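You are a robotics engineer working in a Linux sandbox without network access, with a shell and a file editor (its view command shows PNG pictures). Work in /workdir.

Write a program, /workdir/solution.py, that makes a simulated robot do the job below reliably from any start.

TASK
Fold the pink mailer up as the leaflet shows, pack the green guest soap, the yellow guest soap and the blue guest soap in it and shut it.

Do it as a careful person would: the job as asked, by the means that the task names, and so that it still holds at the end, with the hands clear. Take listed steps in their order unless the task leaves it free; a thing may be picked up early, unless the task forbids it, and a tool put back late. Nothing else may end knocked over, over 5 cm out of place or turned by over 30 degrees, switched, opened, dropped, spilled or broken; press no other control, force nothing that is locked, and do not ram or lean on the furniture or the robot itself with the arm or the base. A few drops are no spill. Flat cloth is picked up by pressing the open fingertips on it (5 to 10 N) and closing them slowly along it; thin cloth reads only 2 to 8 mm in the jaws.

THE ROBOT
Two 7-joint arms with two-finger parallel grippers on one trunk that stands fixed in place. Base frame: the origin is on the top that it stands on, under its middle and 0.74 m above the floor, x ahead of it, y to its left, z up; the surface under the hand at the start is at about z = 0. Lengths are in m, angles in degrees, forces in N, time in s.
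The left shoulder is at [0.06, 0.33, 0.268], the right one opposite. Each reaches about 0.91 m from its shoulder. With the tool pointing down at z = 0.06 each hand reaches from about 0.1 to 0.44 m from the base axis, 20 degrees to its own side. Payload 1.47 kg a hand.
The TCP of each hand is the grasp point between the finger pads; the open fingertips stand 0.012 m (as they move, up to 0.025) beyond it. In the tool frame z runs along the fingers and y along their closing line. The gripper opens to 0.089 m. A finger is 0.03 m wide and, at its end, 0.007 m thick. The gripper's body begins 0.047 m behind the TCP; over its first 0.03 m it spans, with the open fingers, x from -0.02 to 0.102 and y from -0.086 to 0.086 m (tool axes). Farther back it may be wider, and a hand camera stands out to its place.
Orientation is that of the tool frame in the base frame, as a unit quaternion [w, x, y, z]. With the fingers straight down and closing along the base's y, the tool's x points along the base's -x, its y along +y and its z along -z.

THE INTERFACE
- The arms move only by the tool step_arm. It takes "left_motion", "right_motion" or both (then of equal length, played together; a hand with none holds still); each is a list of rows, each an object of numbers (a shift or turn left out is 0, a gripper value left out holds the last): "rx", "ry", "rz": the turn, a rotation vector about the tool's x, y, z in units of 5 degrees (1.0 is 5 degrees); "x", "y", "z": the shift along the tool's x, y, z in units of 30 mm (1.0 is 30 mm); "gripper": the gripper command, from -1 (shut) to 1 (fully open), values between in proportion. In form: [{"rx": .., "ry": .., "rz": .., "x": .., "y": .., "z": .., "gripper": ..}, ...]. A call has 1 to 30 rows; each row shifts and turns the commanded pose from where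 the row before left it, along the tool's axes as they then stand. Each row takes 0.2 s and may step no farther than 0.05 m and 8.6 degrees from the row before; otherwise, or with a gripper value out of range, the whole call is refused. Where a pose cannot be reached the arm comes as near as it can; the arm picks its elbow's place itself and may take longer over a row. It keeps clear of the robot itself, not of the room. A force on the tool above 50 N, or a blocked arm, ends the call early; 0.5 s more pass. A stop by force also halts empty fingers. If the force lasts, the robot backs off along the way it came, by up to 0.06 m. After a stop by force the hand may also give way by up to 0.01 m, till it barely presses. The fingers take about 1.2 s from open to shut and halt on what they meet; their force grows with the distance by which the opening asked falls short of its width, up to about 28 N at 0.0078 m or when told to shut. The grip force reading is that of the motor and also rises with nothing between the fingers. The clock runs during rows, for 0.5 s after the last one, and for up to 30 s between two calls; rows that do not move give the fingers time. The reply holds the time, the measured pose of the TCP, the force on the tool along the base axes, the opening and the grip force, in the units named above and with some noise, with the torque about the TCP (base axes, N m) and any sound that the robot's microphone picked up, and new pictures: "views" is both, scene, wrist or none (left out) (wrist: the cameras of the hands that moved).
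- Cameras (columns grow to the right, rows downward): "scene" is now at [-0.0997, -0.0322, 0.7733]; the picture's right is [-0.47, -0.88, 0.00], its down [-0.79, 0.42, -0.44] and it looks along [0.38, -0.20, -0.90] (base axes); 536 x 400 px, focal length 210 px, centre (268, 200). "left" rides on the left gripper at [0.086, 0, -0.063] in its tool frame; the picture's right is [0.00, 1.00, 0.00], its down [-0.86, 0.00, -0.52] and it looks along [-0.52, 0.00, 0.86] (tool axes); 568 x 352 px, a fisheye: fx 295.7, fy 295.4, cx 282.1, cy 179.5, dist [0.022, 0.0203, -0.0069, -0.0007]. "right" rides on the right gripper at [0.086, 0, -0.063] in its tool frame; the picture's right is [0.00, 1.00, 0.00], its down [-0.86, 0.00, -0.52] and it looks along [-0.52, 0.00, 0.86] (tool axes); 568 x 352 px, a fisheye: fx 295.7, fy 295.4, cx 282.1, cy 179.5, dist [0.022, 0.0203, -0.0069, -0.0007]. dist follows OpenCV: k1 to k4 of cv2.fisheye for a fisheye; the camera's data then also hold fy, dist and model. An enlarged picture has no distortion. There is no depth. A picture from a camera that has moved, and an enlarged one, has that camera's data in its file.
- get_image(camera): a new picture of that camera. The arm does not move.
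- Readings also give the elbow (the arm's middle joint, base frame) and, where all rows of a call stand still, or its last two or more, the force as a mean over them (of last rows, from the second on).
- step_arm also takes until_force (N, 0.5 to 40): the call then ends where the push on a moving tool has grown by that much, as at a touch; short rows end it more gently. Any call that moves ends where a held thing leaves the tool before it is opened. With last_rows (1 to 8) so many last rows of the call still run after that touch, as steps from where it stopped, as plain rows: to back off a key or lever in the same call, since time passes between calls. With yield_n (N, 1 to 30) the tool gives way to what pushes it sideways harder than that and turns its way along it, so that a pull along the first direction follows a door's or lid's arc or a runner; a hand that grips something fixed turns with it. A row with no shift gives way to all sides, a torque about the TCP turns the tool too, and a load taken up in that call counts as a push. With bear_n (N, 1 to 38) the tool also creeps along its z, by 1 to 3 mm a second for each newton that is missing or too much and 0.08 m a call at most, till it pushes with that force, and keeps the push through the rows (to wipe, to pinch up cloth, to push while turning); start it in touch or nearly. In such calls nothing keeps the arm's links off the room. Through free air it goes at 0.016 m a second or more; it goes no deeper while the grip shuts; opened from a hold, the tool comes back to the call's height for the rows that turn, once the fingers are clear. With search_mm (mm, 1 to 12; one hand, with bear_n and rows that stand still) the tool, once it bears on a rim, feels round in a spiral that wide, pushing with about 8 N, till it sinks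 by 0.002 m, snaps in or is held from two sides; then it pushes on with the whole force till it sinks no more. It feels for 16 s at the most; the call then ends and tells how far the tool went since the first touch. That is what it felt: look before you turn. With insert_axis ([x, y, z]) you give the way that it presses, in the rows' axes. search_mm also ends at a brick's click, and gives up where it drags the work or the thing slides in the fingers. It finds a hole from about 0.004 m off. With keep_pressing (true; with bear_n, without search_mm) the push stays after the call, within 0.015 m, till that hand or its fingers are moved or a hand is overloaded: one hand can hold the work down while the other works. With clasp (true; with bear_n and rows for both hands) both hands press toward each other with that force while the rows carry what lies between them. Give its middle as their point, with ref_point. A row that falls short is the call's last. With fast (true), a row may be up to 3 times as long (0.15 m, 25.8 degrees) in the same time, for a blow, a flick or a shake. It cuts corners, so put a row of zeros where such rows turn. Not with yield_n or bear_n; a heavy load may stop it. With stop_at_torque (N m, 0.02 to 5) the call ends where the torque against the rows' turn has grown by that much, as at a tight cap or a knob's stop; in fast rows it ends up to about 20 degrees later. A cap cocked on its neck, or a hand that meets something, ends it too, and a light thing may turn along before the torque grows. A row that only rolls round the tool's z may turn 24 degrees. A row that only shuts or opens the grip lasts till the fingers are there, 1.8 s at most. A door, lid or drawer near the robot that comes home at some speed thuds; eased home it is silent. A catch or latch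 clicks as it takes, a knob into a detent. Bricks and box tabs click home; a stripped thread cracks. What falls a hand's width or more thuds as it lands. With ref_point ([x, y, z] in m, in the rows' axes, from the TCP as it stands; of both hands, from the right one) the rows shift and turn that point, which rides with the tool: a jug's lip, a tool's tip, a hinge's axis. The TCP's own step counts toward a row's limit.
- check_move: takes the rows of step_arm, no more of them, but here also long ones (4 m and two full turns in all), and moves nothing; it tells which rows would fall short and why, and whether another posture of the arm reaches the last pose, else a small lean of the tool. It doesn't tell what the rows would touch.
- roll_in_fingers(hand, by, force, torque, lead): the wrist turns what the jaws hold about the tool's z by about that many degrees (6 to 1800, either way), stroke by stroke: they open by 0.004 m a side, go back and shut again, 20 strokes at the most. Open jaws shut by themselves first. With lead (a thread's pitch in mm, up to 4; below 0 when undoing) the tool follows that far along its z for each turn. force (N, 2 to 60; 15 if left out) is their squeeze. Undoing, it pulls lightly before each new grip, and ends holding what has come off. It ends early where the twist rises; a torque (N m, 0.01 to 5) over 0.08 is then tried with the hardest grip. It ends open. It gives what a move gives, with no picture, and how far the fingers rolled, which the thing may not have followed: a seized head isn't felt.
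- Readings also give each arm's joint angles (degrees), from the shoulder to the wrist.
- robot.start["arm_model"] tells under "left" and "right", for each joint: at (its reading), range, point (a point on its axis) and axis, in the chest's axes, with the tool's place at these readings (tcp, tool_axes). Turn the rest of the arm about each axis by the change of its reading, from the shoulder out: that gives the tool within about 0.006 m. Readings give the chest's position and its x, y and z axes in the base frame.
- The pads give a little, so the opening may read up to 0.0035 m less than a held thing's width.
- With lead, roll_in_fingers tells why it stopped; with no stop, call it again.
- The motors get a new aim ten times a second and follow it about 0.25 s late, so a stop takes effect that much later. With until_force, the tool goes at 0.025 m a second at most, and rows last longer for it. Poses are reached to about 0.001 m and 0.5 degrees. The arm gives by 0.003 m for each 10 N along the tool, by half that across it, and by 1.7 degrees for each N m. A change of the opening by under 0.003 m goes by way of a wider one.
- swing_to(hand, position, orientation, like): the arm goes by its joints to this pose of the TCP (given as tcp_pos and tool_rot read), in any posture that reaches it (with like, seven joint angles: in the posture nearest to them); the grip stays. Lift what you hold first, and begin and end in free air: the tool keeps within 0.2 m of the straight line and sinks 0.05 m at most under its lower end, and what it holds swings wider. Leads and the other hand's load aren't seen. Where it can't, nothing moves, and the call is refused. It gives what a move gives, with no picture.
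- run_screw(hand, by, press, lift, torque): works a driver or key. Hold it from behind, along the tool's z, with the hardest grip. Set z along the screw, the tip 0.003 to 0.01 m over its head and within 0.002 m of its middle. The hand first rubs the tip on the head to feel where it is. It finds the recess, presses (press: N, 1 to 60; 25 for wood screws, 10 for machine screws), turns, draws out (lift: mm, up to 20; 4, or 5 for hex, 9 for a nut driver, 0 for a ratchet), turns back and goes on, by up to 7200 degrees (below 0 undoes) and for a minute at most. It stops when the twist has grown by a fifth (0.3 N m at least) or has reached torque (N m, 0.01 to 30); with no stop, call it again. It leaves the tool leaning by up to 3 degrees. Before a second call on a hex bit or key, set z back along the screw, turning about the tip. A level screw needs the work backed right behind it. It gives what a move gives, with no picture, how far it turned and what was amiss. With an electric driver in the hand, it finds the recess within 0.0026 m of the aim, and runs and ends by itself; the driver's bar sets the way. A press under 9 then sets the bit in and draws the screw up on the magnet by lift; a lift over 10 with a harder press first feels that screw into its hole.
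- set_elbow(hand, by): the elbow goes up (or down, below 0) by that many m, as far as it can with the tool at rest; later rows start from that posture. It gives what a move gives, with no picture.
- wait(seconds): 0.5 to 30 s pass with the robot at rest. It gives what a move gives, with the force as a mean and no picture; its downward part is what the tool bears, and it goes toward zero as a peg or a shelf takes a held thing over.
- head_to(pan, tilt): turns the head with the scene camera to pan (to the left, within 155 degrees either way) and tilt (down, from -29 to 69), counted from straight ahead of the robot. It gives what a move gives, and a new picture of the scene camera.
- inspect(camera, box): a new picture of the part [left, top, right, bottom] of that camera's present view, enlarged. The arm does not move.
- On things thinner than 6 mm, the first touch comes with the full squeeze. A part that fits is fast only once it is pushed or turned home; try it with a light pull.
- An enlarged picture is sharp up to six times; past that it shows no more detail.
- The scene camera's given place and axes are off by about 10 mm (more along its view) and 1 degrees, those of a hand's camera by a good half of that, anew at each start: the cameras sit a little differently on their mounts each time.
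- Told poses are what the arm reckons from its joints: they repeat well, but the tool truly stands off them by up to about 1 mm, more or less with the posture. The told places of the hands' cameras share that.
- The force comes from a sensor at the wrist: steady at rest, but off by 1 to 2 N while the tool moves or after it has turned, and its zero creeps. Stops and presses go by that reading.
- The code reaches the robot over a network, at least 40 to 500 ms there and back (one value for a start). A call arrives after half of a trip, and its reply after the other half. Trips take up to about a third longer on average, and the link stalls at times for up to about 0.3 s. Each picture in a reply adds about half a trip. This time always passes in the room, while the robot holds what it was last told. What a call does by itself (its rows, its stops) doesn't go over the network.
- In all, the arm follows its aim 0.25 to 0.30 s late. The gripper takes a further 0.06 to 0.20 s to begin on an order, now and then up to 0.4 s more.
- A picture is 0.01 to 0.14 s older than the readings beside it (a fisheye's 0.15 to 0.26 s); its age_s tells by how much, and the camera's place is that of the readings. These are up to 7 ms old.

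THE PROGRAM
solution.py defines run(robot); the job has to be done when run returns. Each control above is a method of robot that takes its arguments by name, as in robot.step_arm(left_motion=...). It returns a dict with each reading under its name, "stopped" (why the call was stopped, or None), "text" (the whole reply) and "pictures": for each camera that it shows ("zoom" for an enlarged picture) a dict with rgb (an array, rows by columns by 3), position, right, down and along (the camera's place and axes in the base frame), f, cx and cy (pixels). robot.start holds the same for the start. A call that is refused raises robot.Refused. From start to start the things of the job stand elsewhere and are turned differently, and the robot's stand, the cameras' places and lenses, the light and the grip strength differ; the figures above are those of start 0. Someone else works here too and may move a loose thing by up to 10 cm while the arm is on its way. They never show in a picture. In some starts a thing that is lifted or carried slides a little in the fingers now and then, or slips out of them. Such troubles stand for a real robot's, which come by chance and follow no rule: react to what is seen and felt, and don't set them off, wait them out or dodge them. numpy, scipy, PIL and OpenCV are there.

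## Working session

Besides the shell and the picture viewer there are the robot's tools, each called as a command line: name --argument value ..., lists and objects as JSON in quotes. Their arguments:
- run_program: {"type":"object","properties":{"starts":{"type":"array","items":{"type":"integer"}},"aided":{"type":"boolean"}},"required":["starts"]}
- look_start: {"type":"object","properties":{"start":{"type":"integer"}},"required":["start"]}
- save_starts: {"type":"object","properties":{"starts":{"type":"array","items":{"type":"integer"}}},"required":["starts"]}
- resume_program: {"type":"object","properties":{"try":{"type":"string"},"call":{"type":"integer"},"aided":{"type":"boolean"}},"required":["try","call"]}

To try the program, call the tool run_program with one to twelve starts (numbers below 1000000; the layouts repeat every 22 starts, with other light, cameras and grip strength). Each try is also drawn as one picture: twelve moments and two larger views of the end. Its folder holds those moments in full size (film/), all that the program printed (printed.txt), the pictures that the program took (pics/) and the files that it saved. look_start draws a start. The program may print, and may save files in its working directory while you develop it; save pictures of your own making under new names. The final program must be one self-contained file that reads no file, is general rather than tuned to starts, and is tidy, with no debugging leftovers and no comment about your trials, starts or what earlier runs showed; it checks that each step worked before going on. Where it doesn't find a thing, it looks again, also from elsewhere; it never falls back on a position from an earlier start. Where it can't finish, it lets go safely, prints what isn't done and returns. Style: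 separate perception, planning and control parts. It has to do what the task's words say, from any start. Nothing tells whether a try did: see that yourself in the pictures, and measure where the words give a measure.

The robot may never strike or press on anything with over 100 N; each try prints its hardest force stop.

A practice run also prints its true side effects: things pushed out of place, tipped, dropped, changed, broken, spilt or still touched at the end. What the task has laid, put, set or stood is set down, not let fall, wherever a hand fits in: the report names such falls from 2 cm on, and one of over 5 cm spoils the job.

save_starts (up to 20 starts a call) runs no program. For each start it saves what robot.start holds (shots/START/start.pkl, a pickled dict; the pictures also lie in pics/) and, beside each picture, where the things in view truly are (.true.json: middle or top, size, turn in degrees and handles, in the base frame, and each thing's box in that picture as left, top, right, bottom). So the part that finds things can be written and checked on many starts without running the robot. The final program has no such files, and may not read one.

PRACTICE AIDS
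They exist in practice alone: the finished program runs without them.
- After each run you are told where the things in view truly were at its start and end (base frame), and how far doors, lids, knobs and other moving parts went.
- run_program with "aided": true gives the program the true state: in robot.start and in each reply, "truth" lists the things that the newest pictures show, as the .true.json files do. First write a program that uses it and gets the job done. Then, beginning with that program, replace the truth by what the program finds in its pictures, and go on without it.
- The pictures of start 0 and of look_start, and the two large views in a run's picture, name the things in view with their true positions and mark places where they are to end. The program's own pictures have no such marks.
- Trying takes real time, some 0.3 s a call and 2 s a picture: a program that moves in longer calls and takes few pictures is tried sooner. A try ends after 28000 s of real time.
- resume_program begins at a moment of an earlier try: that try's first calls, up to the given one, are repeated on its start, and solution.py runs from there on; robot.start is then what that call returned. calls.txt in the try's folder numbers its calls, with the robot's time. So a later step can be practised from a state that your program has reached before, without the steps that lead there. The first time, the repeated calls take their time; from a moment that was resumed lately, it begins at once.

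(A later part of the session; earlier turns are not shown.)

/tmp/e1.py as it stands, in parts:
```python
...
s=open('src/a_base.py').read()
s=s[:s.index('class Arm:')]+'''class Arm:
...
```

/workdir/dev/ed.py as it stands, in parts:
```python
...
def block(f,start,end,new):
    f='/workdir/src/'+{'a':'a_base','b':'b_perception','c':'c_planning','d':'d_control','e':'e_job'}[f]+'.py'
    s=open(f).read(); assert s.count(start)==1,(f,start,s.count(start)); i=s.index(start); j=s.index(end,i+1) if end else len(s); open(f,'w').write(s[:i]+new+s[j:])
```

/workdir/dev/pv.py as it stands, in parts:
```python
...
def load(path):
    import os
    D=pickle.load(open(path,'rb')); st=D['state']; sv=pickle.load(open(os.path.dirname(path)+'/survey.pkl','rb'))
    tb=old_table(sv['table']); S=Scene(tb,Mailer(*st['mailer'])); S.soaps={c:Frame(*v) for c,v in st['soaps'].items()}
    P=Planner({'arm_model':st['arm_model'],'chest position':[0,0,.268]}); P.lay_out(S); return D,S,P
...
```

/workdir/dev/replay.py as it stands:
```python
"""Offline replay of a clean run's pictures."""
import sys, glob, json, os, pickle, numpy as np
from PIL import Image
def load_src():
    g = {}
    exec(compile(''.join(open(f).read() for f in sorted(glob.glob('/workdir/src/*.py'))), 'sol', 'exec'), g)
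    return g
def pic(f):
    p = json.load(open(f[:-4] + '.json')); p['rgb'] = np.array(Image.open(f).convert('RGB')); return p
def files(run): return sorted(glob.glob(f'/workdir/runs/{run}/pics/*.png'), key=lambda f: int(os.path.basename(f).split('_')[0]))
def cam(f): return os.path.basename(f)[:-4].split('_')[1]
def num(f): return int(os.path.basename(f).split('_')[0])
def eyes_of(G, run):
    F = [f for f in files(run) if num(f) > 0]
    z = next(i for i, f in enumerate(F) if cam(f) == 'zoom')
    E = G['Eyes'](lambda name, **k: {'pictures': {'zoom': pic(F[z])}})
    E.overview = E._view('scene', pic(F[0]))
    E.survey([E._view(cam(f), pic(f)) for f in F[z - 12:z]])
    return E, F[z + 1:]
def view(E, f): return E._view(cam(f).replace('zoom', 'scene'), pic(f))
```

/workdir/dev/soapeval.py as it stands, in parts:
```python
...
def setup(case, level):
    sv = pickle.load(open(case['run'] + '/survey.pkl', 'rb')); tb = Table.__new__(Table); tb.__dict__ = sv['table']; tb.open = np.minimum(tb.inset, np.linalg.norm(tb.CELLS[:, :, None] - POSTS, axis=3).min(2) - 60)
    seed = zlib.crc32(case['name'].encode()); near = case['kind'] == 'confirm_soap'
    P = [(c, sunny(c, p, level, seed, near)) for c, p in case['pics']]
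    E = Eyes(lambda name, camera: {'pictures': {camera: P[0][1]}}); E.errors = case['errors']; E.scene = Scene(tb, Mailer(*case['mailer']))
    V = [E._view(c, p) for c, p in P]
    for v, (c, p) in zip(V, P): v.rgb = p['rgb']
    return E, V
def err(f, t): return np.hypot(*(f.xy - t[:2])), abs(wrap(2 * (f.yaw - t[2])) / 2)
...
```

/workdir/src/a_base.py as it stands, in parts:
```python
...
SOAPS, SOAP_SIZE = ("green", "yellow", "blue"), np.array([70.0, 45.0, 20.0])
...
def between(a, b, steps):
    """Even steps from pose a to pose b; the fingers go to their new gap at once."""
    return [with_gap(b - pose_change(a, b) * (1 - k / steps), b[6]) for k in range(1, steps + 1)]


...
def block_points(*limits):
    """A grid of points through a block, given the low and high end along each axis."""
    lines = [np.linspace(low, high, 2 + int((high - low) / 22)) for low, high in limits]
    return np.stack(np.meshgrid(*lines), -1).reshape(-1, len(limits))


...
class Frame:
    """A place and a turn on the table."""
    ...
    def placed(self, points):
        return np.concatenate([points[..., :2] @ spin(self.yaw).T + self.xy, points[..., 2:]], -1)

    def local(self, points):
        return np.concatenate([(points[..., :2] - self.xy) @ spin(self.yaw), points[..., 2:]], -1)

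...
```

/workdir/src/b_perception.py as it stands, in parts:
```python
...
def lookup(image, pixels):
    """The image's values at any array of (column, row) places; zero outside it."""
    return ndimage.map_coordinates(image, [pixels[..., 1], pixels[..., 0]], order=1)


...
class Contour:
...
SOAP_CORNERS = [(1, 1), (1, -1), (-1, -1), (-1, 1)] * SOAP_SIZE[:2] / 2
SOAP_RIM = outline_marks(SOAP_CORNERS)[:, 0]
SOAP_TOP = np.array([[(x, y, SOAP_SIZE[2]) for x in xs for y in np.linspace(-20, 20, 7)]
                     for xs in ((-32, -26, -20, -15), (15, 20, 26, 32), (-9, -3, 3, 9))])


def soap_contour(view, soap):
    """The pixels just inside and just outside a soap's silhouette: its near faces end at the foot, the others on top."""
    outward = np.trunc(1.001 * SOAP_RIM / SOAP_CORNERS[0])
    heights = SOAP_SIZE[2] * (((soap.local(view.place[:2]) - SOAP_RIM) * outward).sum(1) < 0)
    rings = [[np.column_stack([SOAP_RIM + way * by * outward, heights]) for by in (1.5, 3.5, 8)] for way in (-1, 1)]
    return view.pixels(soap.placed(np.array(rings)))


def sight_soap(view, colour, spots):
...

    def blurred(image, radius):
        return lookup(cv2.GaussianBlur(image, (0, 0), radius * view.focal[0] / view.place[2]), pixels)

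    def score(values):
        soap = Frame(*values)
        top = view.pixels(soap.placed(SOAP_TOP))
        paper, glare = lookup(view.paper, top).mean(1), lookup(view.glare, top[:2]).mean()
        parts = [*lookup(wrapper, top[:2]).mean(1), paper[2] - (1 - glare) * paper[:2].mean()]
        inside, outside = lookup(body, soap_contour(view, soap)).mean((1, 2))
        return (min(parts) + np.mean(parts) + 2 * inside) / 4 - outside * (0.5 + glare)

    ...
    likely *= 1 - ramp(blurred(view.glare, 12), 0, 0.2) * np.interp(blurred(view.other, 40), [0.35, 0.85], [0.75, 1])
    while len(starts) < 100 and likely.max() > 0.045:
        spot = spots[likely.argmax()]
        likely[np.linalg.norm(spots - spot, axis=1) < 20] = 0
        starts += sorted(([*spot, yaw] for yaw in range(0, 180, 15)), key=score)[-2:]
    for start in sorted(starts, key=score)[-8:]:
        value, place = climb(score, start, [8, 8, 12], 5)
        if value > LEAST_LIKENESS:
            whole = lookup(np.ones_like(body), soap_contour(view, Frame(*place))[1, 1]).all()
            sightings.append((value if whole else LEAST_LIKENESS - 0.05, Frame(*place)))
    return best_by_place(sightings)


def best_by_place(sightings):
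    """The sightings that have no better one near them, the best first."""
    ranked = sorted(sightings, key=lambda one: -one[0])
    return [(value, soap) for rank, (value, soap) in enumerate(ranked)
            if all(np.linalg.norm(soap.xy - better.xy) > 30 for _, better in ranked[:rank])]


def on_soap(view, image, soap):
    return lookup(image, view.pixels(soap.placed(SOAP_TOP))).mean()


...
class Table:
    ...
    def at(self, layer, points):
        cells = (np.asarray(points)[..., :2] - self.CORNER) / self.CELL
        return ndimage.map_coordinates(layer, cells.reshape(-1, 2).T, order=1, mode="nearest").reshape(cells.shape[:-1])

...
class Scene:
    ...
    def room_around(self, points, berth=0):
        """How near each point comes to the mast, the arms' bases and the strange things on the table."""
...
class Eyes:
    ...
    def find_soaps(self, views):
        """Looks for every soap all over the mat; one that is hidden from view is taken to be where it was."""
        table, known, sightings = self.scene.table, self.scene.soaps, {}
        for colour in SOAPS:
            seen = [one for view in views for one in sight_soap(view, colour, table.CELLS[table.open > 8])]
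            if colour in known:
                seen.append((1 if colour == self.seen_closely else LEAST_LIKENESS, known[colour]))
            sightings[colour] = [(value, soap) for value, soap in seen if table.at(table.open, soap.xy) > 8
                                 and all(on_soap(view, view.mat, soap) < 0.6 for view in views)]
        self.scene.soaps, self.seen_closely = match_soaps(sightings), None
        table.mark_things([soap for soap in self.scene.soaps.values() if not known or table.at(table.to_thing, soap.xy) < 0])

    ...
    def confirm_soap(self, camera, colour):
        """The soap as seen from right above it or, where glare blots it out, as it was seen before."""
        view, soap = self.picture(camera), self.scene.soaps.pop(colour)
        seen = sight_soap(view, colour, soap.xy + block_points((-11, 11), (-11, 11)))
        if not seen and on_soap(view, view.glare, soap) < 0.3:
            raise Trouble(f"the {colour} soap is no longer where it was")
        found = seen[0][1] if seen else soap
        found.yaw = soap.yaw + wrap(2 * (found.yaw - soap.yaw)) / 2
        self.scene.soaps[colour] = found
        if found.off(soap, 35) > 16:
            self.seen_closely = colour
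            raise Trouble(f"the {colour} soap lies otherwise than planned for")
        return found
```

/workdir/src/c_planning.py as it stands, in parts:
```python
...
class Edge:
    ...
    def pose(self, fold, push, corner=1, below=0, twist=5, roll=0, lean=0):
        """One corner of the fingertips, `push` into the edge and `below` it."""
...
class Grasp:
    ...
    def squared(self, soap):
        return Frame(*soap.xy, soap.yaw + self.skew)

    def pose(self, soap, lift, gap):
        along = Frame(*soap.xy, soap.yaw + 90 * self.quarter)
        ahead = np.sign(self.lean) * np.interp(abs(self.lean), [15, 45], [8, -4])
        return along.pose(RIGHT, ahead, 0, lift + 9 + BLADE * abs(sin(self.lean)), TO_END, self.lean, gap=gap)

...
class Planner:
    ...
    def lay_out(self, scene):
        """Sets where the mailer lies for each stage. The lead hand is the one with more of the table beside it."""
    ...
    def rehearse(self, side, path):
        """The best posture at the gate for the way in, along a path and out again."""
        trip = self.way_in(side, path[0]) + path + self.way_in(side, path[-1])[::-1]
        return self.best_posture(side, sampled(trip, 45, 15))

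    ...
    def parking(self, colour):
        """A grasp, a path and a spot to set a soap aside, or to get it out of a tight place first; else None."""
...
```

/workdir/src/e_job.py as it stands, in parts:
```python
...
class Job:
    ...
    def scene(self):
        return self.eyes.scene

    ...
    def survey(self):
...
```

```bash
cd /workdir && cat > /tmp/r69.py <<'E'
import sys; sys.path.insert(0,'dev')
from replay import *
np.set_printoptions(suppress=True, precision=1, linewidth=200)
G=load_src(); E,F=eyes_of(G,'115_start69')
print({c:(s.xy,s.yaw) for c,s in E.scene.soaps.items()})
sv=pickle.load(open('runs/116_start69/survey.pkl','rb'))
P=G['Planner']({'arm_model':sv['arm_model'],'chest position':[0,0,0.268]}); P.lay_out(E.scene)
for k in range(10):
    g,path,spot=P.parking('green')
    pts=np.vstack([G['hand_points'](g.pose(g.squared(E.scene.soaps['green']),l,g.open)) for l in (0,9)])
    pts2=np.vstack([G['hand_points'](g.pose(g.squared(E.scene.soaps['green']),l,g.open)) for l in (30,60,120,200)])
    print(g.kind,g.open,spot.xy, 'room',E.scene.room_around(pts,10).min().round(1),E.scene.room_around(pts2,10).min().round(1), P.rehearse(g.side,[g.pose(g.squared(E.scene.soaps['green']),0,g.open)]))
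    P.failures.append(('green',g.kind))
for f in F[:60]:
    if num(f) in (34,62,78,133): 
        p=pic(f); print(f[-14:],np.array(p['position'])*1000,np.array(p['along']).round(2).tolist())
E
OMP_NUM_THREADS=1 python3 /tmp/r69.py; sed -n 140,260p runs/115_start69/calls.txt | awk '{printf "%s:%s ", $1, substr($4,1,4)}'
```

```text
{'green': (array([ 163., -279.]), -13.5), 'yellow': (array([ 148. , -143.5]), 174.75), 'blue': (array([ 98., 501.]), 158.25)}
(1, 0, 30, 0) 66.0 [ 237.3 -361.3] room 8.5 -30.5 (np.float64(21.002473133644866), array([ -9.4, -41.4,  14.8, 144. ,  10. ,  76.6,  28.8]))
(1, 0, 30, 0) 66.0 [ 237.3 -361.3] room 8.5 -30.5 (np.float64(21.002473133644866), array([ -9.4, -41.4,  14.8, 144. ,  10. ,  76.6,  28.8]))
(1, 0, 30, 0) 66.0 [ 237.3 -361.3] room 8.5 -30.5 (np.float64(21.002473133644866), array([ -9.4, -41.4,  14.8, 144. ,  10. ,  76.6,  28.8]))
(1, 0, 30, 0) 66.0 [ 237.3 -361.3] room 8.5 -30.5 (np.float64(21.002473133644866), array([ -9.4, -41.4,  14.8, 144. ,  10. ,  76.6,  28.8]))
(1, 0, 30, 0) 66.0 [ 237.3 -361.3] room 8.5 -30.5 (np.float64(21.002473133644866), array([ -9.4, -41.4,  14.8, 144. ,  10. ,  76.6,  28.8]))
(1, 0, 30, 0) 66.0 [ 237.3 -361.3] room 8.5 -30.5 (np.float64(21.002473133644866), array([ -9.4, -41.4,  14.8, 144. ,  10. ,  76.6,  28.8]))
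(1, 0, 30, 0) 66.0 [ 237.3 -361.3] room 8.5 -30.5 (np.float64(21.002473133644866), array([ -9.4, -41.4,  14.8, 144. ,  10. ,  76.6,  28.8]))
(1, 0, 30, 0) 66.0 [ 237.3 -361.3] room 8.5 -30.5 (np.float64(21.002473133644866), array([ -9.4, -41.4,  14.8, 144. ,  10. ,  76.6,  28.8]))
(1, 0, 30, 0) 66.0 [ 237.3 -361.3] room 8.5 -30.5 (np.float64(21.002473133644866), array([ -9.4, -41.4,  14.8, 144. ,  10. ,  76.6,  28.8]))
(1, 0, 30, 0) 66.0 [ 237.3 -361.3] room 8.5 -30.5 (np.float64(21.002473133644866), array([ -9.4, -41.4,  14.8, 144. ,  10. ,  76.6,  28.8]))
/034_right.png [ 382.7 -258.5  423.9] [-0.44, 0.18, -0.88]
140:step 141:swin 142:get_ 143:get_ 144:get_ 145:insp 146:step 147:swin 148:step 149:step 150:step 151:get_ 152:step 153:step 154:wait 155:step 156:step 157:step 158:step 159:step 160:wait 161:step 162:step 163:step 164:swin 165:step 166:swin 167:get_ 168:get_ 169:get_ 170:insp 171:swin 172:step 173:swin 174:step 175:step 176:step 177:step 178:step 179:swin 180:swin 181:get_ 182:get_ 183:get_ 184:insp 185:swin 186:step 187:swin 188:step 189:step 190:get_ 191:step 192:step 193:wait 194:step 195:step 196:step 197:step 198:step 199:step 200:step 201:wait 202:step 203:step 204:step 205:step 206:swin 207:swin 208:get_ 209:get_ 210:get_ 211:insp 212:swin 213:step 214:swin 215:step 216:step 217:get_ 218:step 219:step 220:step 221:step 222:step 223:step 224:step 225:step 226:step 227:step 228:step 229:step 230:swin 231:swin 232:get_ 233:get_ 234:get_ 235:insp 236:swin 237:step 238:swin 239:step 240:step 241:get_ 242:step 243:step 244:step 245:step 246:step 247:step 248:step 249:step 250:step 251:step 252:step 253:step 254:swin 255:swin 256:get_ 257:get_ 258:get_ 259:insp 260:swin 
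```

```bash
cd /workdir && cat > solution.py <<'E'
def run(robot):
    print([l for l in robot.start["text"].split("\n") if not l.startswith(("left_", "chest", "head"))])
    robot.head_to(pan=150, tilt=-20)
E
```

```text
(no output)
```

resume_program --try "115_start69" --call 35

```text
start 69: the program ran to its end; ended at 74 s after 1 calls; force stops 0; side effects: none; picture: runs/117_start69/film.png
truly, at the start (base frame, m): pink mailer middle [0.146, 0.171, 0.002], turned 92.0 degrees; green guest soap middle [0.164, -0.28, 0.01], turned -13.0 degrees; pink mailer inside top [0.142, 0.171, 0.003], turned 92.0 degrees; yellow guest soap middle [0.148, -0.144, 0.01], turned 175.0 degrees; blue guest soap middle [0.097, 0.501, 0.01], turned -23.0 degrees; pink mailer left front ear middle [0.228, 0.052, 0.002], turned to -0.0 degrees (shut 90.0, open 0.0); pink mailer front wall middle [0.224, 0.174, 0.002], turned to 0.0 degrees (shut 90.0, open 0.0); pink mailer left outer wall middle [0.151, 0.041, 0.002], turned to -0.0 degrees (shut 90.0, open 0.0); pink mailer left wall top middle [0.153, 0.011, 0.002], turned to -0.0 degrees (shut 90.0, open 0.0); pink mailer right front ear middle [0.217, 0.296, 0.002], turned to -0.0 degrees (shut 90.0, open 0.0); pink mailer left inner wall middle [0.154, -0.018, 0.002], turned to 0.0 degrees (shut 90.0, open 0.0); pink mailer right outer wall middle [0.14, 0.301, 0.002], turned to -0.0 degrees (shut 90.0, open 0.0)
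truly, at the end (base frame, m): pink mailer middle [0.146, 0.171, 0.002], turned 92.0 degrees; green guest soap middle [0.164, -0.28, 0.01], turned -13.0 degrees; pink mailer inside top [0.142, 0.171, 0.003], turned 92.0 degrees; yellow guest soap middle [0.148, -0.144, 0.01], turned 175.0 degrees; blue guest soap middle [0.097, 0.501, 0.01], turned -23.0 degrees; pink mailer left inner wall middle [0.154, -0.018, 0.002], turned to 0.0 degrees (shut 90.0, open 0.0); pink mailer left wall top middle [0.153, 0.011, 0.002], turned to -0.0 degrees (shut 90.0, open 0.0); coffee soap bar middle [-0.128, -0.18, 0.029], turned 88.0 degrees; pink mailer left outer wall middle [0.151, 0.041, 0.002], turned to -0.0 degrees (shut 90.0, open 0.0); pink mailer left front ear middle [0.228, 0.052, 0.002], turned to -0.0 degrees (shut 90.0, open 0.0); pink mailer left back ear middle [0.074, 0.045, 0.002], turned to 0.0 degrees (shut 90.0, open 0.0); pink mailer right front ear middle [0.217, 0.296, 0.002], turned to -0.0 degrees (shut 90.0, open 0.0); pink mailer front wall middle [0.224, 0.174, 0.002], turned to 0.0 degrees (shut 90.0, open 0.0); pink mailer left lid wing middle [-0.004, 0.053, 0.002], turned to 0.0 degrees (shut 90.0, open 0.0); pink mailer right outer wall middle [0.14, 0.301, 0.002], turned to -0.0 degrees (shut 90.0, open 0.0); pink mailer right wall top middle [0.139, 0.33, 0.002], turned to 0.0 degrees (shut 90.0, open 0.0)
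truly, parts that move: pink mailer left front ear turns from 90 (shut) to 0 (open) degrees: -0 at the start, -0 to -0 on the way, -0 at the end; pink mailer front wall turns from 90 (shut) to 0 (open) degrees: 0 at the start, 0 to 0 on the way, 0 at the end; pink mailer left outer wall turns from 90 (shut) to 0 (open) degrees: -0 at the start, -0 to -0 on the way, -0 at the end; pink mailer left wall top turns from 90 (shut) to 0 (open) degrees: -0 at the start, -0 to -0 on the way, -0 at the end; pink mailer right front ear turns from 90 (shut) to 0 (open) degrees: -0 at the start, -0 to -0 on the way, -0 at the end; pink mailer left inner wall turns from 90 (shut) to 0 (open) degrees: 0 at the start, 0 to 0 on the way, 0 at the end; pink mailer right outer wall turns from 90 (shut) to 0 (open) degrees: -0 at the start, -0 to -0 on the way, -0 at the end; pink mailer right wall top turns from 90 (shut) to 0 (open) degrees: 0 at the start, 0 to 0 on the way, 0 at the end
['t: 70.5', 'right_tcp_pos: [0.1748, -0.2824, 0.0908]', 'right_tool_rot: [-0.031, 0.958, -0.12, -0.257]', 'right_wrist_force: [2.2, 0.1, -1.5]', 'right_ft_torque: [0.05, 0.39, 0.05]', 'right_grip_width: 0.0656', 'right_grip_force: 0.1', 'right_joint angles: [75.0, -109.9, -80.5, 164.0, -54.2, 117.6, 86.1]', 'right_elbow: [0.0381, -0.612, 0.1759]', "right hand out of reach, approached as far as the arm can: row 1 (row 1: the arm would meet the robot's body; short by 0.008 m and 0.0 degrees)", "right joints allow a turn about the tool's z of: [0.0, -90.0]"]
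```

resume_program --try "115_start69" --call 48

```text
start 69: the program ran to its end; ended at 97 s after 1 calls; force stops 0; side effects: none; picture: runs/118_start69/film.png
truly, at the start (base frame, m): pink mailer middle [0.146, 0.171, 0.002], turned 92.0 degrees; green guest soap middle [0.164, -0.28, 0.01], turned -13.0 degrees; pink mailer inside top [0.142, 0.171, 0.003], turned 92.0 degrees; yellow guest soap middle [0.148, -0.144, 0.01], turned 175.0 degrees; blue guest soap middle [0.097, 0.501, 0.01], turned -23.0 degrees; pink mailer left front ear middle [0.228, 0.052, 0.002], turned to -0.0 degrees (shut 90.0, open 0.0); pink mailer front wall middle [0.224, 0.174, 0.002], turned to 0.0 degrees (shut 90.0, open 0.0); pink mailer left outer wall middle [0.151, 0.041, 0.002], turned to -0.0 degrees (shut 90.0, open 0.0); pink mailer left wall top middle [0.153, 0.011, 0.002], turned to -0.0 degrees (shut 90.0, open 0.0); pink mailer right front ear middle [0.217, 0.296, 0.002], turned to -0.0 degrees (shut 90.0, open 0.0); pink mailer left inner wall middle [0.154, -0.018, 0.002], turned to 0.0 degrees (shut 90.0, open 0.0); pink mailer right outer wall middle [0.14, 0.301, 0.002], turned to -0.0 degrees (shut 90.0, open 0.0)
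truly, at the end (base frame, m): pink mailer middle [0.146, 0.171, 0.002], turned 92.0 degrees; green guest soap middle [0.164, -0.28, 0.01], turned -13.0 degrees; pink mailer inside top [0.142, 0.171, 0.003], turned 92.0 degrees; yellow guest soap middle [0.148, -0.144, 0.01], turned 175.0 degrees; blue guest soap middle [0.097, 0.501, 0.01], turned -23.0 degrees; pink mailer left inner wall middle [0.154, -0.018, 0.002], turned to 0.0 degrees (shut 90.0, open 0.0); pink mailer left wall top middle [0.153, 0.011, 0.002], turned to -0.0 degrees (shut 90.0, open 0.0); coffee soap bar middle [-0.128, -0.18, 0.029], turned 88.0 degrees; pink mailer left outer wall middle [0.151, 0.041, 0.002], turned to -0.0 degrees (shut 90.0, open 0.0); pink mailer left front ear middle [0.228, 0.052, 0.002], turned to -0.0 degrees (shut 90.0, open 0.0); pink mailer left back ear middle [0.074, 0.045, 0.002], turned to 0.0 degrees (shut 90.0, open 0.0); pink mailer right front ear middle [0.217, 0.296, 0.002], turned to -0.0 degrees (shut 90.0, open 0.0); pink mailer front wall middle [0.224, 0.174, 0.002], turned to 0.0 degrees (shut 90.0, open 0.0); pink mailer right outer wall middle [0.14, 0.301, 0.002], turned to -0.0 degrees (shut 90.0, open 0.0); pink mailer left lid wing middle [-0.004, 0.053, 0.002], turned to 0.0 degrees (shut 90.0, open 0.0); pink mailer right wall top middle [0.139, 0.33, 0.002], turned to 0.0 degrees (shut 90.0, open 0.0)
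truly, parts that move: pink mailer left front ear turns from 90 (shut) to 0 (open) degrees: -0 at the start, -0 to -0 on the way, -0 at the end; pink mailer front wall turns from 90 (shut) to 0 (open) degrees: 0 at the start, 0 to 0 on the way, 0 at the end; pink mailer left outer wall turns from 90 (shut) to 0 (open) degrees: -0 at the start, -0 to -0 on the way, -0 at the end; pink mailer left wall top turns from 90 (shut) to 0 (open) degrees: -0 at the start, -0 to -0 on the way, -0 at the end; pink mailer right front ear turns from 90 (shut) to 0 (open) degrees: -0 at the start, -0 to -0 on the way, -0 at the end; pink mailer left inner wall turns from 90 (shut) to 0 (open) degrees: 0 at the start, 0 to 0 on the way, 0 at the end; pink mailer right outer wall turns from 90 (shut) to 0 (open) degrees: -0 at the start, -0 to -0 on the way, -0 at the end; pink mailer left back ear turns from 90 (shut) to 0 (open) degrees: 0 at the start, 0 to 0 on the way, 0 at the end
['t: 93.9', 'right_tcp_pos: [0.1747, -0.2815, 0.0993]', 'right_tool_rot: [-0.032, 0.957, -0.124, -0.26]', 'right_wrist_force: [2.1, 0.1, -1.6]', 'right_ft_torque: [0.06, 0.4, 0.06]', 'right_grip_width: 0.0656', 'right_grip_force: 0.1', 'right_joint angles: [-1.7, -35.6, 7.6, 170.3, 13.8, 74.9, 11.0]', 'right_elbow: [-0.0679, -0.319, 0.5369]', "right hand out of reach, approached as far as the arm can: row 5 (row 5: the arm would meet the robot's body; short by 0.006 m and 0.0 degrees)", "right joints allow a turn about the tool's z of: [130.0, -190.0]"]
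```

```bash
cd /workdir && cat src/*.py > solution.py; cat runs/115_start71/printed.txt | uniq -c; sed -n 740,800p runs/115_start71/calls.txt | awk '{printf "%s:%s ", $1, substr($4,1,4)}'; echo; cat dev/soapeval.py; cat dev/ed.py; cat dev/nearlooks.py; sed -n 89,98p src/b_perception.py
```

```text
      1 pack one: the fingers did not close on the soap
     13 pack one: the yellow soap is no longer where it was
      1 Not done, nor anything after it: packing the soaps: yellow, blue.
740:wait 741:step 742:step 743:step 744:swin 745:get_ 746:get_ 747:get_ 748:insp 749:step 750:swin 751:step 752:step 753:get_ 754:step 755:step 756:step 757:swin 758:get_ 759:get_ 760:get_ 761:insp 762:step 763:swin 764:step 765:step 766:get_ 767:step 768:step 769:step 770:swin 771:get_ 772:get_ 773:get_ 774:insp 775:step 776:swin 777:step 778:step 779:get_ 780:step 781:step 782:step 783:swin 784:get_ 785:get_ 786:get_ 787:insp 788:step 789:swin 790:step 791:step 792:get_ 793:step 794:step 795:step 796:swin 797:get_ 798:get_ 799:get_ 800:insp 
"""python3 dev/soapeval.py LEVEL [stride] [filter]: LEVEL 0 = as taken, else the mat's green in a made-up sun patch."""
import sys, os, zlib
exec(open('/workdir/dev/pv.py').read().replace('/workdir/src/', os.environ.get('SRC', '/workdir/src/')))
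def sunny(c, p, level, seed, whole=False):
    p = pic(p)
    if not level: return p
    v = View(c, p); m = v.mat > 0.5; rgb = p['rgb'].astype(np.float32); rng = np.random.default_rng(seed)
    if m.sum() < 500: return p
    gain = max(1, min(level / np.percentile(rgb[..., 1][m], 70), 235 / np.percentile(rgb[..., 1][m], 99), 2.2))
    if whole: w = np.ones(m.shape, np.float32)
    else:
        edge, slope = rng.uniform(120, 330), rng.uniform(-0.3, 0.3)
        g = np.stack(np.meshgrid(np.arange(-300, 700, 2.), np.arange(-1000, 1000, 2.)), -1).reshape(-1, 2); g = g[g[:, 0] < edge + slope * g[:, 1]]
        px = np.int32(v.pixels(np.c_[g, np.zeros(len(g))])); ok = (px >= 0).all(1) & (px < m.shape[::-1]).all(1)
        w = np.zeros(m.shape, np.float32); w[px[ok, 1], px[ok, 0]] = 1; w = cv2.GaussianBlur(cv2.dilate(w, np.ones((5, 5))), (0, 0), 7)
    p['rgb'] = np.uint8(np.clip(rgb * (1 + (gain * np.array([1.03, 1, 0.97]) - 1) * w[..., None]), 0, 255)); return p
def setup(case, level):
    sv = pickle.load(open(case['run'] + '/survey.pkl', 'rb')); tb = Table.__new__(Table); tb.__dict__ = sv['table']; tb.open = np.minimum(tb.inset, np.linalg.norm(tb.CELLS[:, :, None] - POSTS, axis=3).min(2) - 60)
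    seed = zlib.crc32(case['name'].encode()); near = case['kind'] == 'confirm_soap'
    P = [(c, sunny(c, p, level, seed, near)) for c, p in case['pics']]
    E = Eyes(lambda name, camera: {'pictures': {camera: P[0][1]}}); E.errors = case['errors']; E.scene = Scene(tb, Mailer(*case['mailer']))
    V = [E._view(c, p) for c, p in P]
    for v, (c, p) in zip(V, P): v.rgb = p['rgb']
    return E, V
def err(f, t): return np.hypot(*(f.xy - t[:2])), abs(wrap(2 * (f.yaw - t[2])) / 2)
if __name__ == '__main__':
    level = int(sys.argv[1]); stride = int(sys.argv[2]) if len(sys.argv) > 2 else 1; filt = sys.argv[3] if len(sys.argv) > 3 else ''
    SC = {'true': [], 'box': [], 'false': []}; _ms = match_soaps
    def match_soaps(S):
        for c, seen in S.items():
            t = case['truth'][c]; own = [v for v, f in seen if err(f, t)[0] < 25]
            if own and max(own) > LEAST_LIKENESS: SC['box' if is_packed(Mailer(*case['mailer']), Frame(*t)) else 'true'].append((round(float(max(own)), 2), case['name'][4:], c[0]))
            SC['false'] += [(round(float(v), 2), case['name'][4:], c[0], f.xy.round().astype(int).tolist()) for v, f in best_by_place(seen) if min(err(f, u)[0] for u in case['truth'].values()) > 40]
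        return _ms(S)
    R = {}; t0 = time.time(); bad = []
    cases = [c for c in pickle.load(open('/tmp/soapset.pkl', 'rb')) if re.search(filt, c['name'] + ' ' + c['kind'])][::stride]
    for case in cases:
        E, V = setup(case, level); T = case['truth']
        if case['kind'] == 'confirm_soap':
            cam_, colour = case['args']; t = T[colour]
            if np.hypot(*(np.array(case['before'][colour][:2]) - t[:2])) > 20: continue
            E.scene.soaps = {colour: Frame(t[0] + 5, t[1] - 5, t[2] + 5)}
            try: E.confirm_soap(cam_, colour)
            except Trouble: pass
            T = {colour: t}
        else: E.find_soaps(V)
        for c, t in T.items():
            f = E.scene.soaps.get(c); e = err(f, t) if f else (np.inf, np.inf); what = 'ok'
            if not f: what = 'missed'
            elif e[0] > 25: what = 'swapped' if min(err(f, u)[0] for u in T.values()) < 25 else 'FALSE'
            elif e[0] + .6 * e[1] > (5 if len(V) == 1 else 14): what = 'rough'
            R.setdefault(case['kind'], []).append((what, *e))
            if what != 'ok': bad.append('%s %s %s %s %s->%s' % (case['name'], case['kind'][:4], c[0], what, np.round(t).astype(int).tolist(), f and np.r_[f.xy, f.yaw].round().astype(int).tolist()))
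    from collections import Counter
    print('\n'.join(bad[:int(os.environ.get('N', 12))]))
    for k, v in R.items():
        e = np.array([x[1:] for x in v if x[0] in ('ok', 'rough')]).reshape(-1, 2)
        print(level, k, dict(Counter(x[0] for x in v)), *(['mm', np.percentile(e[:, 0], [50, 95, 100]).round(1), 'deg', np.percentile(e[:, 1], [50, 95, 100]).round(1)] if len(e) else []))
    print('true', sorted(SC['true'])[:5], '\nbox', sorted(SC['box'])[:5], '\nfalse', len(SC['false']), sorted(SC['false'])[::-1][:8])
    print('%.1f s a case' % ((time.time() - t0) / len(cases)))
def sub(f,a,b):
    f='/workdir/src/'+{'a':'a_base','b':'b_perception','c':'c_planning','d':'d_control','e':'e_job'}[f]+'.py'
    s=open(f).read(); assert s.count(a)==1,(f,a,s.count(a)); open(f,'w').write(s.replace(a,b))
def block(f,start,end,new):
    f='/workdir/src/'+{'a':'a_base','b':'b_perception','c':'c_planning','d':'d_control','e':'e_job'}[f]+'.py'
    s=open(f).read(); assert s.count(start)==1,(f,start,s.count(start)); i=s.index(start); j=s.index(end,i+1) if end else len(s); open(f,'w').write(s[:i]+new+s[j:])
"""python3 dev/nearlooks.py RUN:FROM:TO ... -> /tmp/a.png: the single wrist pictures (near looks) between two call numbers."""
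import sys; sys.path.insert(0, '/workdir/dev')
from replay import *; import cv2
tiles = []
for a in sys.argv[1:]:
    run, lo, hi = a.split(':'); F = [f for f in files(run) if num(f) > 0]; calls = [l.split() for l in open(f'/workdir/runs/{run}/calls.txt') if l[0].isdigit()]
    idx = [i for i, c in enumerate(calls) if c[3] in ('get_image', 'inspect', 'head_to')]
    for f, k in zip(F, idx):
        if int(lo) <= int(calls[k][0]) <= int(hi) and calls[k - 1][3] == 'step_arm' and calls[k + 1][3] == 'step_arm' and pic(f)['position'][2] < .215:
            im = cv2.resize(pic(f)['rgb'], (284, 176), interpolation=cv2.INTER_AREA); cv2.putText(im, f'{run[9:]} #{calls[k][0]} {cam(f)}', (2, 12), 0, .45, (255, 0, 255)); tiles.append(im)
            print(run, calls[k][0], ' '.join('%s%.1f' % (c[3][0] + c[3][1] * (c[3][1] == 'w'), float(c[1]) - float(p[1])) for p, c in zip(calls[k:k + 12], calls[k + 1:k + 13])))
while len(tiles) % 5: tiles.append(tiles[0] * 0)
cv2.imwrite('/tmp/a.png', np.vstack([np.hstack(tiles[i:i + 5]) for i in range(0, len(tiles), 5)])[..., ::-1])
def outline_marks(outline, spacing=8):
    """Evenly spaced points on an outline, and each again a little way along it."""
    marks = []
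    for a, b in zip(outline, np.roll(outline, -1, 0)):
        length = np.linalg.norm(b - a)
        count = int(length / spacing)
        marks += [[a + (b - a) * ((k + 0.5) / count + step / length) for step in (0, 1)] for k in range(count)]
    return np.array(marks)
```

```bash
cd /workdir && python3 - <<'E'
import sys; sys.path.insert(0,'dev'); from ed import *
sub('b','''                     for xs in ((-32, -26, -20, -15), (15, 20, 26, 32), (-9, -3, 3, 9))])
''','''                     for xs in ((-32, -26, -20, -15), (15, 20, 26, 32), (-9, -3, 3, 9))])
LYING, ON_EDGE = np.ones(3), SOAP_SIZE[[0, 2, 1]] / SOAP_SIZE       # how a soap's stance stretches that shape
''')
block('b','def soap_contour(view, soap):','    def blurred(image','''def soap_contour(view, soap, stance):
    """The pixels just inside and just outside a soap's silhouette: its near faces end at the foot, the others on top."""
    outward, rim = np.trunc(1.001 * SOAP_RIM / SOAP_CORNERS[0]), SOAP_RIM * stance[:2]
    heights = SOAP_SIZE[2] * stance[2] * (((soap.local(view.place[:2]) - rim) * outward).sum(1) < 0)
    rings = [[np.column_stack([rim + way * by * outward, heights]) for by in (1.5, 3.5, 8)] for way in (-1, 1)]
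    return view.pixels(soap.placed(np.array(rings)))


def sight_soap(view, colour, spots, stance):
    """Places near the spots, each with its score, where two ends of that colour show with a paper band between."""
    wrapper, sightings = view.wrapper[colour], []
    body = (np.minimum(wrapper + view.paper, 1) + view.other) / 2
    pixels = view.pixels(np.column_stack([spots, np.full(len(spots), SOAP_SIZE[2] * stance[2])]))

''')
sub('b','top = view.pixels(soap.placed(SOAP_TOP))\n        paper','top = view.pixels(soap.placed(SOAP_TOP * stance))\n        paper')
sub('b','lookup(body, soap_contour(view, soap))','lookup(body, soap_contour(view, soap, stance))')
sub('b','soap_contour(view, Frame(*place))[1, 1]','soap_contour(view, Frame(*place), stance)[1, 1]')
sub('b','sight_soap(view, colour, table.CELLS[table.open > 8])','sight_soap(view, colour, table.CELLS[table.open > 8], LYING)')
sub('b','block_points((-11, 11), (-11, 11)))','block_points((-11, 11), (-11, 11)), LYING)')
E
cat > /tmp/r71.py <<'E'
import sys; sys.path.insert(0,'dev')
from replay import *
import cv2
np.set_printoptions(suppress=True, precision=1, linewidth=200)
G=load_src(); globals().update({k:v for k,v in G.items() if k[0]!='_' and k not in('view',)})
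run='115_start71'; E,_=eyes_of(G,run)
F=[f for f in files(run) if num(f)>0]; calls=[l.split() for l in open(f'runs/{run}/calls.txt') if l[0].isdigit()]
by={int(c[0]):f for c,f in zip([c for c in calls if c[3] in('get_image','inspect','head_to')],F)}
fm=lambda S:[(round(float(v),2),*np.r_[s.xy,s.yaw].round().astype(int).tolist()) for v,s in S]
T=E.scene.table; spots=T.CELLS[T.open>8]; tiles=[]
for n in (745,746,748,753,758,759,761,766,779,792,805):
    v=view(E,by[n]); print(n,cam(by[n]),v.place,'L',fm(sight_soap(v,'yellow',spots,LYING)),'E',fm(sight_soap(v,'yellow',spots,ON_EDGE)), 'mat', on_soap(v,v.mat,Frame(172,-409,177)).round(2))
    if n in (746,753,766,779):
        im=pic(by[n])['rgb'].copy()
        for p in soap_contour(v,Frame(172,-409,177),ON_EDGE)[1,0]: cv2.circle(im,tuple(np.int32(p)),1,(255,0,255),-1)
        tiles.append(im)
cv2.imwrite('/tmp/a.png',np.vstack([np.hstack(tiles[:2]),np.hstack(tiles[2:])])[...,::-1])
E
OMP_NUM_THREADS=1 python3 /tmp/r71.py
```

```text
745 left [387.9 259.2 424.7] L [(0.68, 168, -420, -15)] E [(0.63, 176, -396, -19), (0.6, 188, -362, 161)] mat 0.01
746 right [ 380.6 -259.7  416.5] L [(0.48, 168, -411, -24)] E [(0.75, 173, -407, -5)] mat 0.12
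748 zoom [-94.4   5.4 764.3] L [] E [] mat 0.0
753 right [ 271.7 -449.7  126.2] L [] E [(0.77, 174, -410, -2)] mat 0.2
758 left [387.9 259.1 424.7] L [(0.68, 168, -420, 165)] E [(0.63, 180, -385, -17)] mat 0.01
759 right [ 380.8 -259.8  416.4] L [] E [(0.76, 173, -408, 176)] mat 0.13
761 zoom [-94.4   5.4 764.3] L [] E [] mat 0.0
766 right [ 271.5 -450.1  126. ] L [] E [(0.77, 174, -410, 178)] mat 0.2
779 right [ 268.7 -457.4  126.1] L [] E [(0.76, 174, -410, 178)] mat 0.2
792 right [ 271.7 -450.8  125.5] L [] E [(0.77, 174, -410, -2)] mat 0.2
805 right [ 268.9 -455.9  125.8] L [] E [(0.76, 174, -410, -2)] mat 0.2
```

View /tmp/a.png

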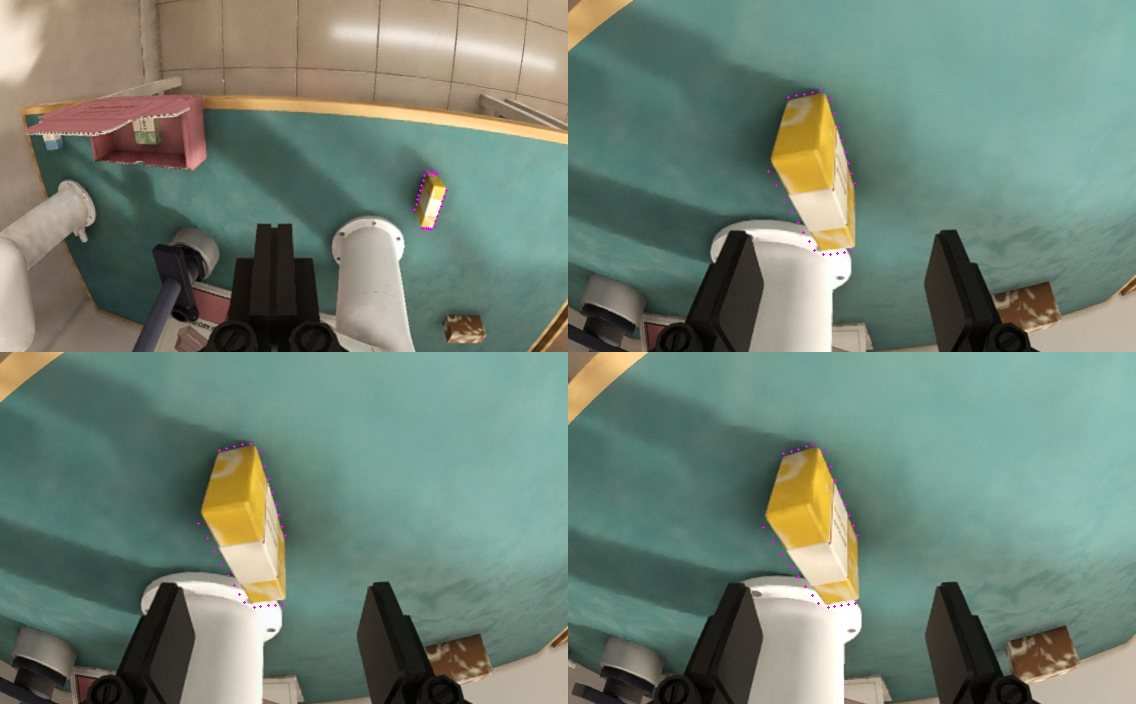

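```bash
cd /workdir && cat > /tmp/e1.py <<'E'
import sys
__name__='x'; exec(open('/workdir/dev/soapeval.py').read())
cases=pickle.load(open('/tmp/soapset.pkl','rb'))
for level in (0,190):
    rows=[]
    for case in cases:
        if case['kind']!='confirm_soap': continue
        cam_,colour=case['args']; t=case['truth'][colour]
        if np.hypot(*(np.array(case['before'][colour][:2])-t[:2]))>20: continue
        E,V=setup(case,level); sp=np.array(t[:2])+(5,-5)+block_points((-11,11),(-11,11))
        L,S=[max([v for v,_ in sight_soap(V[0],colour,sp,st)]+[0]) for st in (LYING,ON_EDGE)]
        f=Frame(*t); rows.append((round(float(S-L),2),round(float(L),2),round(float(S),2),case['name'][4:],colour[0],f.local(V[0].place).round().astype(int).tolist()))
    print(level,len(rows),sum(r[2]>0 for r in rows)); print(*sorted(rows)[::-1][:8],sep='\n')
E
cat > /tmp/e2.py <<'E'
import sys
__name__='x'; exec(open('/workdir/dev/soapeval.py').read())
cases=[c for c in pickle.load(open('/tmp/soapset.pkl','rb')) if c['kind']!='confirm_soap'][::4]; print(len(cases))
for name,st in (('edge',ON_EDGE),('lying',LYING)):
  bad=[]
  for case in cases:
    E,V=setup(case,0); tb=E.scene.table
    for c,t in case['truth'].items():
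        seen=[o for v in V for o in sight_soap(v,c,tb.CELLS[tb.open>8],st)]
        seen=[(v,s) for v,s in seen if tb.at(tb.open,s.xy)>8 and all(on_soap(w,w.mat,s)<.6 for w in V)]
        bad+=[(round(float(v),2),case['name'][4:],c[0],s.xy.round().astype(int).tolist()) for v,s in best_by_place(seen) if min(err(s,u)[0] for u in case['truth'].values())>45]
  print(name,len(bad),sorted(bad)[::-1][:12])
E
export OMP_NUM_THREADS=1; (timeout 560 python3 /tmp/e2.py > /tmp/e2.txt 2>&1 &) ; python3 /tmp/e1.py; sleep 60; cat /tmp/e2.txt
```

```text
0 105 67
(-0.22, 0.84, 0.62, 'start12 0035', 'b', [-8, -93, 145])
(-0.27, 0.88, 0.61, 'start7 0035', 'b', [6, -11, 201])
(-0.28, 0.96, 0.68, 'start3 0099', 'y', [0, -87, 146])
(-0.28, 0.79, 0.51, 'start36 0651', 'y', [103, 10, 123])
(-0.31, 0.86, 0.55, 'start14 0037', 'b', [42, 4, 186])
(-0.33, 0.88, 0.55, 'start7 0059', 'b', [121, 4, 133])
(-0.33, 0.86, 0.53, 'start7 0726', 'b', [120, 1, 133])
(-0.34, 0.86, 0.52, 'start5 0035', 'b', [106, 8, 127])
190 105 29
(0.0, 0.0, 0.0, 'start25 0034', 'g', [107, 4, 89])
(0.0, 0.0, 0.0, 'start13 0075', 'g', [-6, -118, 97])
(0.0, 0.0, 0.0, 'start1 0059', 'y', [-2, 106, 77])
(-0.24, 0.84, 0.61, 'start7 0035', 'b', [6, -11, 201])
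(-0.25, 0.88, 0.64, 'start12 0035', 'b', [-8, -93, 145])
(-0.31, 0.85, 0.55, 'start5 0035', 'b', [106, 8, 127])
(-0.33, 0.86, 0.54, 'start7 0726', 'b', [120, 1, 133])
(-0.37, 0.99, 0.63, 'start3 0099', 'y', [0, -87, 146])
```

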